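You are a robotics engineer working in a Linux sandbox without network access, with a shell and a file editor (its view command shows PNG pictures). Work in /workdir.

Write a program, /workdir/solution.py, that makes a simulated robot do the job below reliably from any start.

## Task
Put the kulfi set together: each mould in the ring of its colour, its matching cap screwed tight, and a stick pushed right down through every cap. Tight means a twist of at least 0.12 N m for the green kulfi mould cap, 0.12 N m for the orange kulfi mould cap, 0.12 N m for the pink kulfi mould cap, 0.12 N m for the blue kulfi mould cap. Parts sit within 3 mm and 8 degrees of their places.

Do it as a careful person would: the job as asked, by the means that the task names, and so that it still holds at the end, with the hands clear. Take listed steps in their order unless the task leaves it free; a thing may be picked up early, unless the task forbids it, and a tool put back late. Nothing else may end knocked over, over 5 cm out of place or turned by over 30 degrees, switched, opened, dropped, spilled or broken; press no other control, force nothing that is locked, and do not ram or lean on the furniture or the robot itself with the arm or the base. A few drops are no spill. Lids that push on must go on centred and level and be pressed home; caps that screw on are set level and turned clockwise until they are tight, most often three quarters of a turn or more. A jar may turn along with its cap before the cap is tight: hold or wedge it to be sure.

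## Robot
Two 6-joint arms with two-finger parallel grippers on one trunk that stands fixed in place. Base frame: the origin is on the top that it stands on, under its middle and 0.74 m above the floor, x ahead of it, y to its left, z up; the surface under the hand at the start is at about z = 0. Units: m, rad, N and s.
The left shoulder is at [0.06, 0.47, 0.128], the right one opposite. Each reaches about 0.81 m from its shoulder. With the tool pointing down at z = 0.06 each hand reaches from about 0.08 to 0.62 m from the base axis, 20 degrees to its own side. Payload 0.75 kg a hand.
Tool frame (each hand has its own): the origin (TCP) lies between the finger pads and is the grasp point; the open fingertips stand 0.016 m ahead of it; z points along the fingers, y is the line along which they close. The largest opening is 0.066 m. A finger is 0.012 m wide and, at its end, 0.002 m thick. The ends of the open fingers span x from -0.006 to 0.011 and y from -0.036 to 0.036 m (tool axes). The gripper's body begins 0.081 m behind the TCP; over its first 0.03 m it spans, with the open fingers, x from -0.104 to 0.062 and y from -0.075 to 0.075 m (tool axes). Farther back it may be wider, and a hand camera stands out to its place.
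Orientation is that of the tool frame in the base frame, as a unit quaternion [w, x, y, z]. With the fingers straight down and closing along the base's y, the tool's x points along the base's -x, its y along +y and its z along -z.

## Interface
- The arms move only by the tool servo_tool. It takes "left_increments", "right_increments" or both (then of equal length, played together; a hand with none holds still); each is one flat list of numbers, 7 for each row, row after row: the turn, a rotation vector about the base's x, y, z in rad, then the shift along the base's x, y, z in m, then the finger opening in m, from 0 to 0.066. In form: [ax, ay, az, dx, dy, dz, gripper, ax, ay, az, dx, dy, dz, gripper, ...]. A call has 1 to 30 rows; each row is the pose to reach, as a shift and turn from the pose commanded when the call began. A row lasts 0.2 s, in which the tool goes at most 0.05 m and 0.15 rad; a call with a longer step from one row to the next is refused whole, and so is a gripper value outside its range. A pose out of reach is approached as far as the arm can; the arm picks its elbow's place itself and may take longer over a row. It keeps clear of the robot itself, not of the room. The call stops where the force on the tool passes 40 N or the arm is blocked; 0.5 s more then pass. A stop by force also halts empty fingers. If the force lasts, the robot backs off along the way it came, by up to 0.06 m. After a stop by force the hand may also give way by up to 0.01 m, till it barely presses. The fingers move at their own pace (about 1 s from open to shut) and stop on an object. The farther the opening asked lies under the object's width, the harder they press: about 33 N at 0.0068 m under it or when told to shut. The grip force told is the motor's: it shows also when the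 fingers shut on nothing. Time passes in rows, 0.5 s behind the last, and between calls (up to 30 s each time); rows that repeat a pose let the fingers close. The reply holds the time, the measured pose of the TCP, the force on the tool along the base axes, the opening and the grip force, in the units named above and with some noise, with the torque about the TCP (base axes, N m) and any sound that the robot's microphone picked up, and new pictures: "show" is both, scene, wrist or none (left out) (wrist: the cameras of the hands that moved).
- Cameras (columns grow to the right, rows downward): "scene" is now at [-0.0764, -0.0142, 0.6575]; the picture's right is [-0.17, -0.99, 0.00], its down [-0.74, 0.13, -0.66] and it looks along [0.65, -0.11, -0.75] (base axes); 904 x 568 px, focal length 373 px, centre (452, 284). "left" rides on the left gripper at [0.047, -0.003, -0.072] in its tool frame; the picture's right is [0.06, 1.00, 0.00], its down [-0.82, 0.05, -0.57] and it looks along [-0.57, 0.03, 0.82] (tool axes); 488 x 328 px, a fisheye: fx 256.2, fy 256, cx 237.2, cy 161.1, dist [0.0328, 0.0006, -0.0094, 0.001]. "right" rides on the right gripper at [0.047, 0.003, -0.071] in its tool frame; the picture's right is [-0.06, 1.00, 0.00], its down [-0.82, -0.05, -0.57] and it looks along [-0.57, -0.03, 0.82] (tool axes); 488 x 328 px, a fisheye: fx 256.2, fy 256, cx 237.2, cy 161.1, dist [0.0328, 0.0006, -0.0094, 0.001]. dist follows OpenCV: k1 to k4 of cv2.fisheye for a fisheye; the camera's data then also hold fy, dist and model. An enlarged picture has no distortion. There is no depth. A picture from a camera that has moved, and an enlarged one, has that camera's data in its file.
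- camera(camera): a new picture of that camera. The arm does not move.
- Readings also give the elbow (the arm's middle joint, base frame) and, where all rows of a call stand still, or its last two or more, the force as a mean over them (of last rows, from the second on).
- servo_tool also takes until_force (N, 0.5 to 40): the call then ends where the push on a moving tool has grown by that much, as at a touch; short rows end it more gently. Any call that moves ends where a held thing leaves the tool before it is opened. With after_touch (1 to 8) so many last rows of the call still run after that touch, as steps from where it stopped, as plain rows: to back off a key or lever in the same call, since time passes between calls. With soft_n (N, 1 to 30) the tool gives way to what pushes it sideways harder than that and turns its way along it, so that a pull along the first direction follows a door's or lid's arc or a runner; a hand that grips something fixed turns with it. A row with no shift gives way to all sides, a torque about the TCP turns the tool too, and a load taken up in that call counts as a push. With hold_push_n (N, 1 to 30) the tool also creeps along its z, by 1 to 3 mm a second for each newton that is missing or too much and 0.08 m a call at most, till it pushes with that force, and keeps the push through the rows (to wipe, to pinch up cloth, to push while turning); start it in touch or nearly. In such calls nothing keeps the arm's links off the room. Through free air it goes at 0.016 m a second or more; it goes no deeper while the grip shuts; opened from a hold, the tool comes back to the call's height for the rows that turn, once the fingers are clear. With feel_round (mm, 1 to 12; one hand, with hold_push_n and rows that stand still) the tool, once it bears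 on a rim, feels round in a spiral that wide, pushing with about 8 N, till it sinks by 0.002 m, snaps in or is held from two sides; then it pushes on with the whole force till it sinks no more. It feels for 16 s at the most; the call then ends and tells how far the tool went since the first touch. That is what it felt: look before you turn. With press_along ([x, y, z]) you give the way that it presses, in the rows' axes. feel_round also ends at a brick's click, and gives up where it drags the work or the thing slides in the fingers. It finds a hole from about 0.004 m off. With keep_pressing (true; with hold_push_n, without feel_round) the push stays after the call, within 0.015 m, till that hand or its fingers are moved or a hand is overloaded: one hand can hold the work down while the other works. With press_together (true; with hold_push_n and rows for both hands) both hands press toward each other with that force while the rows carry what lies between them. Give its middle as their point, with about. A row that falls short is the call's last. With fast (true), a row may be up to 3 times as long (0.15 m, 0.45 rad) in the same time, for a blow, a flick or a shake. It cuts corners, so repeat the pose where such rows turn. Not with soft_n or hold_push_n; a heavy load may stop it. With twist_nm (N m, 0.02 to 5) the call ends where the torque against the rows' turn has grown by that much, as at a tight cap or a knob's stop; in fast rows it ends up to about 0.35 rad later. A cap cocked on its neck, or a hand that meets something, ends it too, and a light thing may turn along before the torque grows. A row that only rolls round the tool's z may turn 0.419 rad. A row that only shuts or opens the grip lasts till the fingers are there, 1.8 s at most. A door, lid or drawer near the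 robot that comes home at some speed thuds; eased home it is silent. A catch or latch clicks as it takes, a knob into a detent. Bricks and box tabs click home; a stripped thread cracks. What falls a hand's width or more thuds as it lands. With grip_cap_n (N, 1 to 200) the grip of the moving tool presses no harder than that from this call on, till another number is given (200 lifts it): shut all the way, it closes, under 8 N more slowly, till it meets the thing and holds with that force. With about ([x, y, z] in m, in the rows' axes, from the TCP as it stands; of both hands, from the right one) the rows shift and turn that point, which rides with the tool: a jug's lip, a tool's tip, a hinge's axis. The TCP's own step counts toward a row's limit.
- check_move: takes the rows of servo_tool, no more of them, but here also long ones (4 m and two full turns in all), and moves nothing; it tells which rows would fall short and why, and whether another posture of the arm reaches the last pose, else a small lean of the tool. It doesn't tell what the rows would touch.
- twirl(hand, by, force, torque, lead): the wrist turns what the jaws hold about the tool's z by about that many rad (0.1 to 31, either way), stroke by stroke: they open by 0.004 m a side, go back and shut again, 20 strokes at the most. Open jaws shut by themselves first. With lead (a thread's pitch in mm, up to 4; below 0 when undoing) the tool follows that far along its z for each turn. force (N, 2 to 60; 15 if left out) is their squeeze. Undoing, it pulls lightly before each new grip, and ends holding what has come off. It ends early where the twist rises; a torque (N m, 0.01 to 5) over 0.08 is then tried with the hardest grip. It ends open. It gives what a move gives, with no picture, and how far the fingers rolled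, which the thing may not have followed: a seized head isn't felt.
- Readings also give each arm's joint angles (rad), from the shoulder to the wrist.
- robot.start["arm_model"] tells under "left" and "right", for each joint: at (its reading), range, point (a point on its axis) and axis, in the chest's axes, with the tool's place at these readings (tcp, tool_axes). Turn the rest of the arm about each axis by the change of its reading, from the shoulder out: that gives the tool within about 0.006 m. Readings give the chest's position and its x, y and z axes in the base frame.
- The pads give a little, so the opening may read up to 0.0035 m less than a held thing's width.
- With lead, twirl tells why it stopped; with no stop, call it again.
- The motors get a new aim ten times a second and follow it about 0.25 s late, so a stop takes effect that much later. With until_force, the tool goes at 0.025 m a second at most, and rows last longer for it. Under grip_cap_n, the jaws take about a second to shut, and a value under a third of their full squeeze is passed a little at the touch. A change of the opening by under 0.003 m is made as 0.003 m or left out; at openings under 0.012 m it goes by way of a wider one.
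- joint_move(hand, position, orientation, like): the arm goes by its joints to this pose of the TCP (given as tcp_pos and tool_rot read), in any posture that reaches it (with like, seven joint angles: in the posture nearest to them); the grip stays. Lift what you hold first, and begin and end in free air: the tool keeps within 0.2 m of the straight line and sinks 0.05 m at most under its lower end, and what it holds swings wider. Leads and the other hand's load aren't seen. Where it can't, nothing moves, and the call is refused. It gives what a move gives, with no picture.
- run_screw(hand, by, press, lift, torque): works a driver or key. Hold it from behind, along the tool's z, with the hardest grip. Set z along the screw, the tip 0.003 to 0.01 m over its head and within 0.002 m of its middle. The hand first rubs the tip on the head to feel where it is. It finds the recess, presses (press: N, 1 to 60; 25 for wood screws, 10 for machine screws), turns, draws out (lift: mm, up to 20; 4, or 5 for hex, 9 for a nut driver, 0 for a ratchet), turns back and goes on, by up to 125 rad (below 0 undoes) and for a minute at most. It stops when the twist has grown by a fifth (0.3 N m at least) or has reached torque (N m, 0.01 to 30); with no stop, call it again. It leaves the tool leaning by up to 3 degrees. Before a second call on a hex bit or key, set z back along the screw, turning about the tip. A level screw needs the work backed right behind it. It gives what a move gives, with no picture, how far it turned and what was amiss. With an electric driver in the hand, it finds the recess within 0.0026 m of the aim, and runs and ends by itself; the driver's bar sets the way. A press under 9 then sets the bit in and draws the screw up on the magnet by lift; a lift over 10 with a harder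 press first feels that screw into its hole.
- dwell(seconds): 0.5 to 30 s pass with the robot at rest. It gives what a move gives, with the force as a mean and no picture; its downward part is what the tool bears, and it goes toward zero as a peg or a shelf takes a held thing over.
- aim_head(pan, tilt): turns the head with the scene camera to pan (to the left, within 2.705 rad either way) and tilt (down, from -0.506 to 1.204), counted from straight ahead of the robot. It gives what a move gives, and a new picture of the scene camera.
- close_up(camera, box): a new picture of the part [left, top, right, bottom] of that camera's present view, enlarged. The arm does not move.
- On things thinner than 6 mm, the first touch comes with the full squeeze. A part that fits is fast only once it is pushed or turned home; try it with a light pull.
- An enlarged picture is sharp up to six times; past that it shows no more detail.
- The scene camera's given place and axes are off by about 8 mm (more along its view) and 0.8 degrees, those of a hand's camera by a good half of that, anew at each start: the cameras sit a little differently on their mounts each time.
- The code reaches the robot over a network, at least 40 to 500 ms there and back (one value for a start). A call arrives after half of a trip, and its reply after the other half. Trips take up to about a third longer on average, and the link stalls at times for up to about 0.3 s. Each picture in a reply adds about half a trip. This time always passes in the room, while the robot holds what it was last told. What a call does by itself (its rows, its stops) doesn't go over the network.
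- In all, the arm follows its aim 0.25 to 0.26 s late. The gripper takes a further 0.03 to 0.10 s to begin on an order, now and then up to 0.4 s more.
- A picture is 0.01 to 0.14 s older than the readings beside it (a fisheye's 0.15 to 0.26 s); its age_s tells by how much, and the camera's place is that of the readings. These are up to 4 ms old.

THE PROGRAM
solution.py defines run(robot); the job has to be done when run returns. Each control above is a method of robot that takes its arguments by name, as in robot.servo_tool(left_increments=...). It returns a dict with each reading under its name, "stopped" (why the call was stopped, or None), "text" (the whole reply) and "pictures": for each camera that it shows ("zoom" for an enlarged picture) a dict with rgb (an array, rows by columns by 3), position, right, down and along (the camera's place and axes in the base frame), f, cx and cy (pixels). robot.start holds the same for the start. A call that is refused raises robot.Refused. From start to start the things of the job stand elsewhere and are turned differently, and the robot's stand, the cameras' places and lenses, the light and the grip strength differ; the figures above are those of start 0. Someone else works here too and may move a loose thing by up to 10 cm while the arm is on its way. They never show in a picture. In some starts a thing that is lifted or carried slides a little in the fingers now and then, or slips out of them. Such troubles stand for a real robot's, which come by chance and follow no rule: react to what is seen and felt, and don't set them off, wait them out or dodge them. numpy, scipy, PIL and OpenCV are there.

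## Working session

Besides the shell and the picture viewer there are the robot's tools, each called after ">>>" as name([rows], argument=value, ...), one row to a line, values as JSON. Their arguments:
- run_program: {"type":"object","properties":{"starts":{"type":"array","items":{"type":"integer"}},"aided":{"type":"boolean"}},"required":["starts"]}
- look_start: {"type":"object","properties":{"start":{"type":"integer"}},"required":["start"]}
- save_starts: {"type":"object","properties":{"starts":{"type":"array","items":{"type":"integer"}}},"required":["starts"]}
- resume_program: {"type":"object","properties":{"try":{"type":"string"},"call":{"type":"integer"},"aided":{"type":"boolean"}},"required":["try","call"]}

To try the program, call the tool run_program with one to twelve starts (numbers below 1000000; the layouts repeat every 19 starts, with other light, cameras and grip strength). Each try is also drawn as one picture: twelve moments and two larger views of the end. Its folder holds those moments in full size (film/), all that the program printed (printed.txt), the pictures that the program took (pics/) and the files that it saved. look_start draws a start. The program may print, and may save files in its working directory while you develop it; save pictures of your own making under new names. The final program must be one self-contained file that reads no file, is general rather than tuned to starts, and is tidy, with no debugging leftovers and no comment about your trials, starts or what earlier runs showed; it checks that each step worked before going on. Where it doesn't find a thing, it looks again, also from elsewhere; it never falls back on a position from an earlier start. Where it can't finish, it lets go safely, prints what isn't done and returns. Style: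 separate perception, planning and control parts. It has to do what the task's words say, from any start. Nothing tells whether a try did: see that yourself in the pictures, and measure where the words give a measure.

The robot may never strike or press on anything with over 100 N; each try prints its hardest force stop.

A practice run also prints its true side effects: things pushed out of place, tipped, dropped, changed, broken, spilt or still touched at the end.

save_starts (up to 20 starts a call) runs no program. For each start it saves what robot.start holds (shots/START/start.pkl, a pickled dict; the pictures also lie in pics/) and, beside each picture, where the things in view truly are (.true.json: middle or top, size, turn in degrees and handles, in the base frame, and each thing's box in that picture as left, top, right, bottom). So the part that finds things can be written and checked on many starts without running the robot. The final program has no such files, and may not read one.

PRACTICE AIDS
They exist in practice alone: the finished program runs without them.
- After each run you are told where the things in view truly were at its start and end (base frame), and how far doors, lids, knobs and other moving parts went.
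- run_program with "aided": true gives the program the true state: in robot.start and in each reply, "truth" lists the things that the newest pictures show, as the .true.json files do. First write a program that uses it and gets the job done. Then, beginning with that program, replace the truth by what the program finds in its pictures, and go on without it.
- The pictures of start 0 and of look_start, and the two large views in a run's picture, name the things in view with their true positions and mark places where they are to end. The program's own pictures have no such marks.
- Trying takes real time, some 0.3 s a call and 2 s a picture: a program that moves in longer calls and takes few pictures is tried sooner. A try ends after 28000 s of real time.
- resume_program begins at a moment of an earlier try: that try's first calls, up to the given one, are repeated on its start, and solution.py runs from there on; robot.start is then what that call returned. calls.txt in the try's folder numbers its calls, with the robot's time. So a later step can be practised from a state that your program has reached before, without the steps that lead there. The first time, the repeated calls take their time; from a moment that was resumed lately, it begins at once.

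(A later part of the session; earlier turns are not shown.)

View /workdir/v/f222.png

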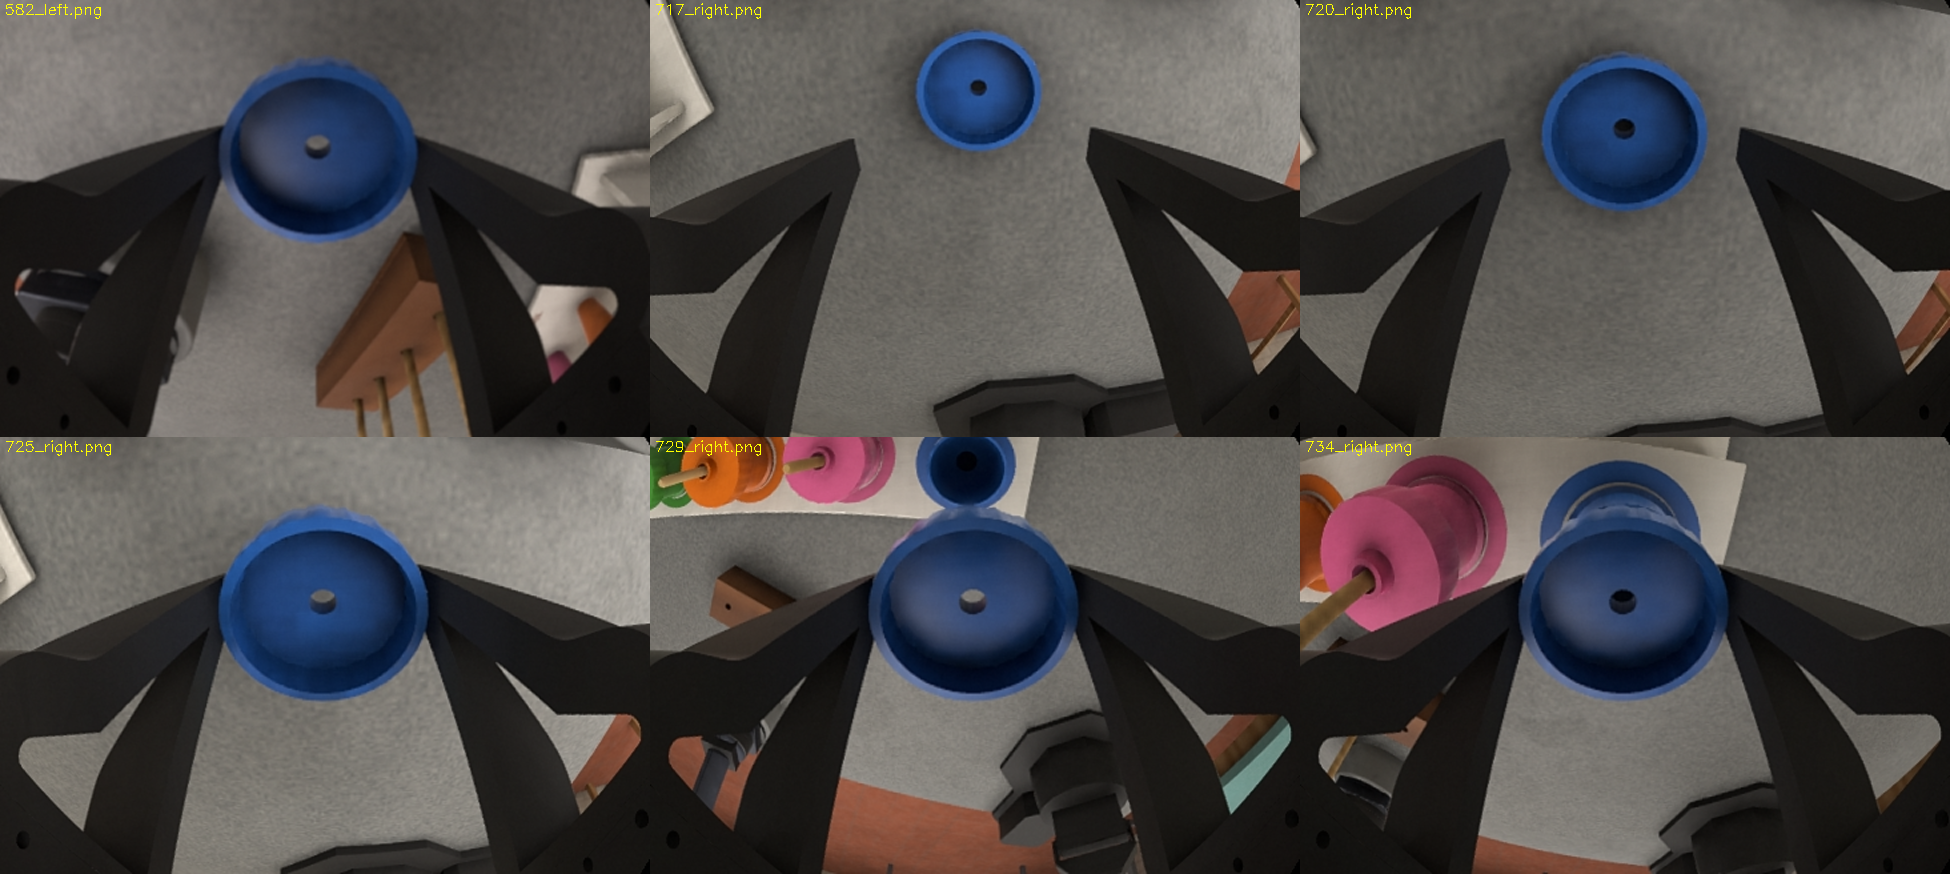

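View /workdir/v/f225.png

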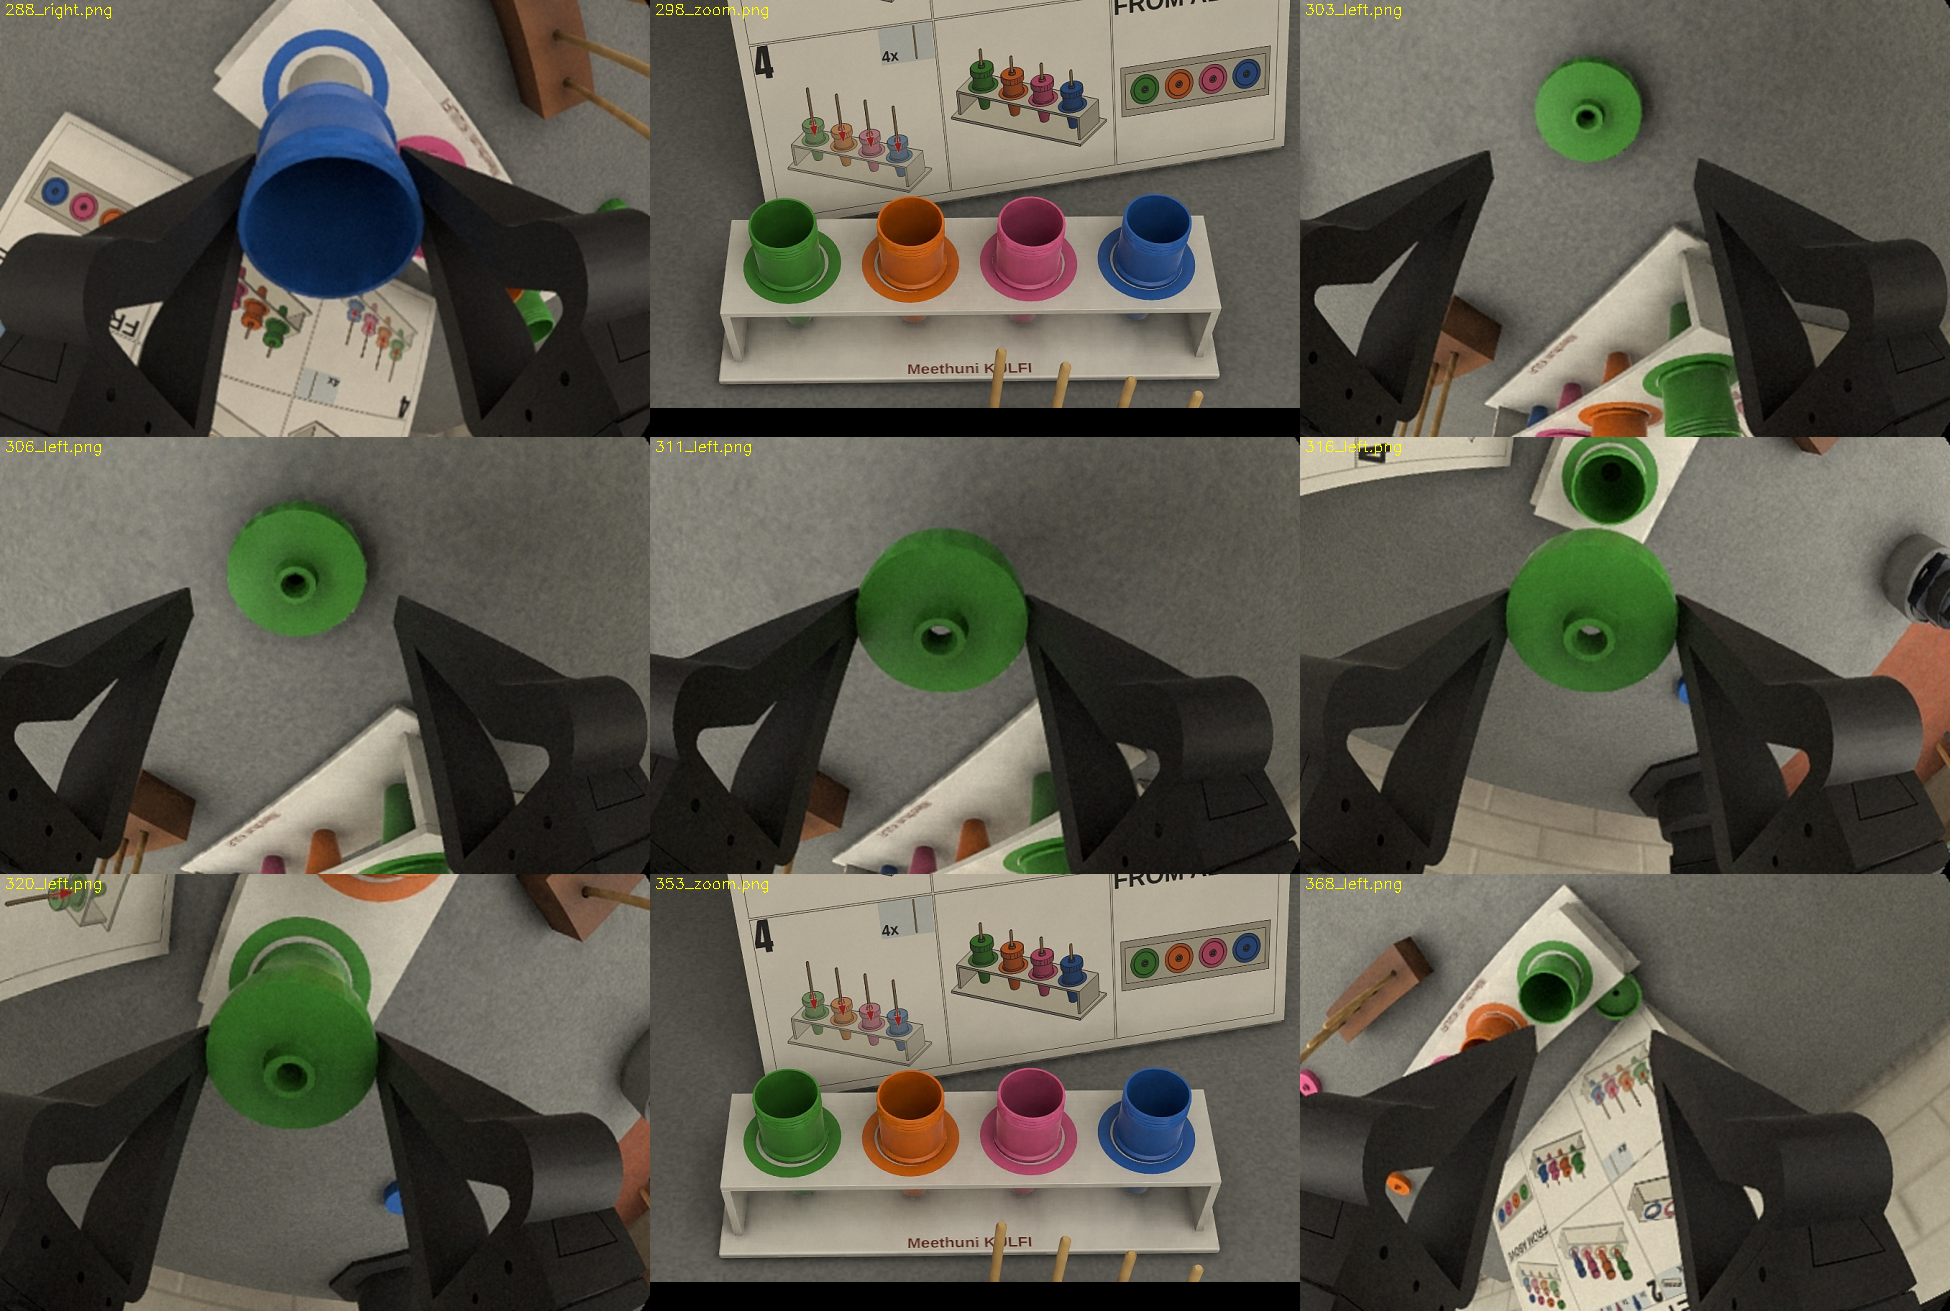

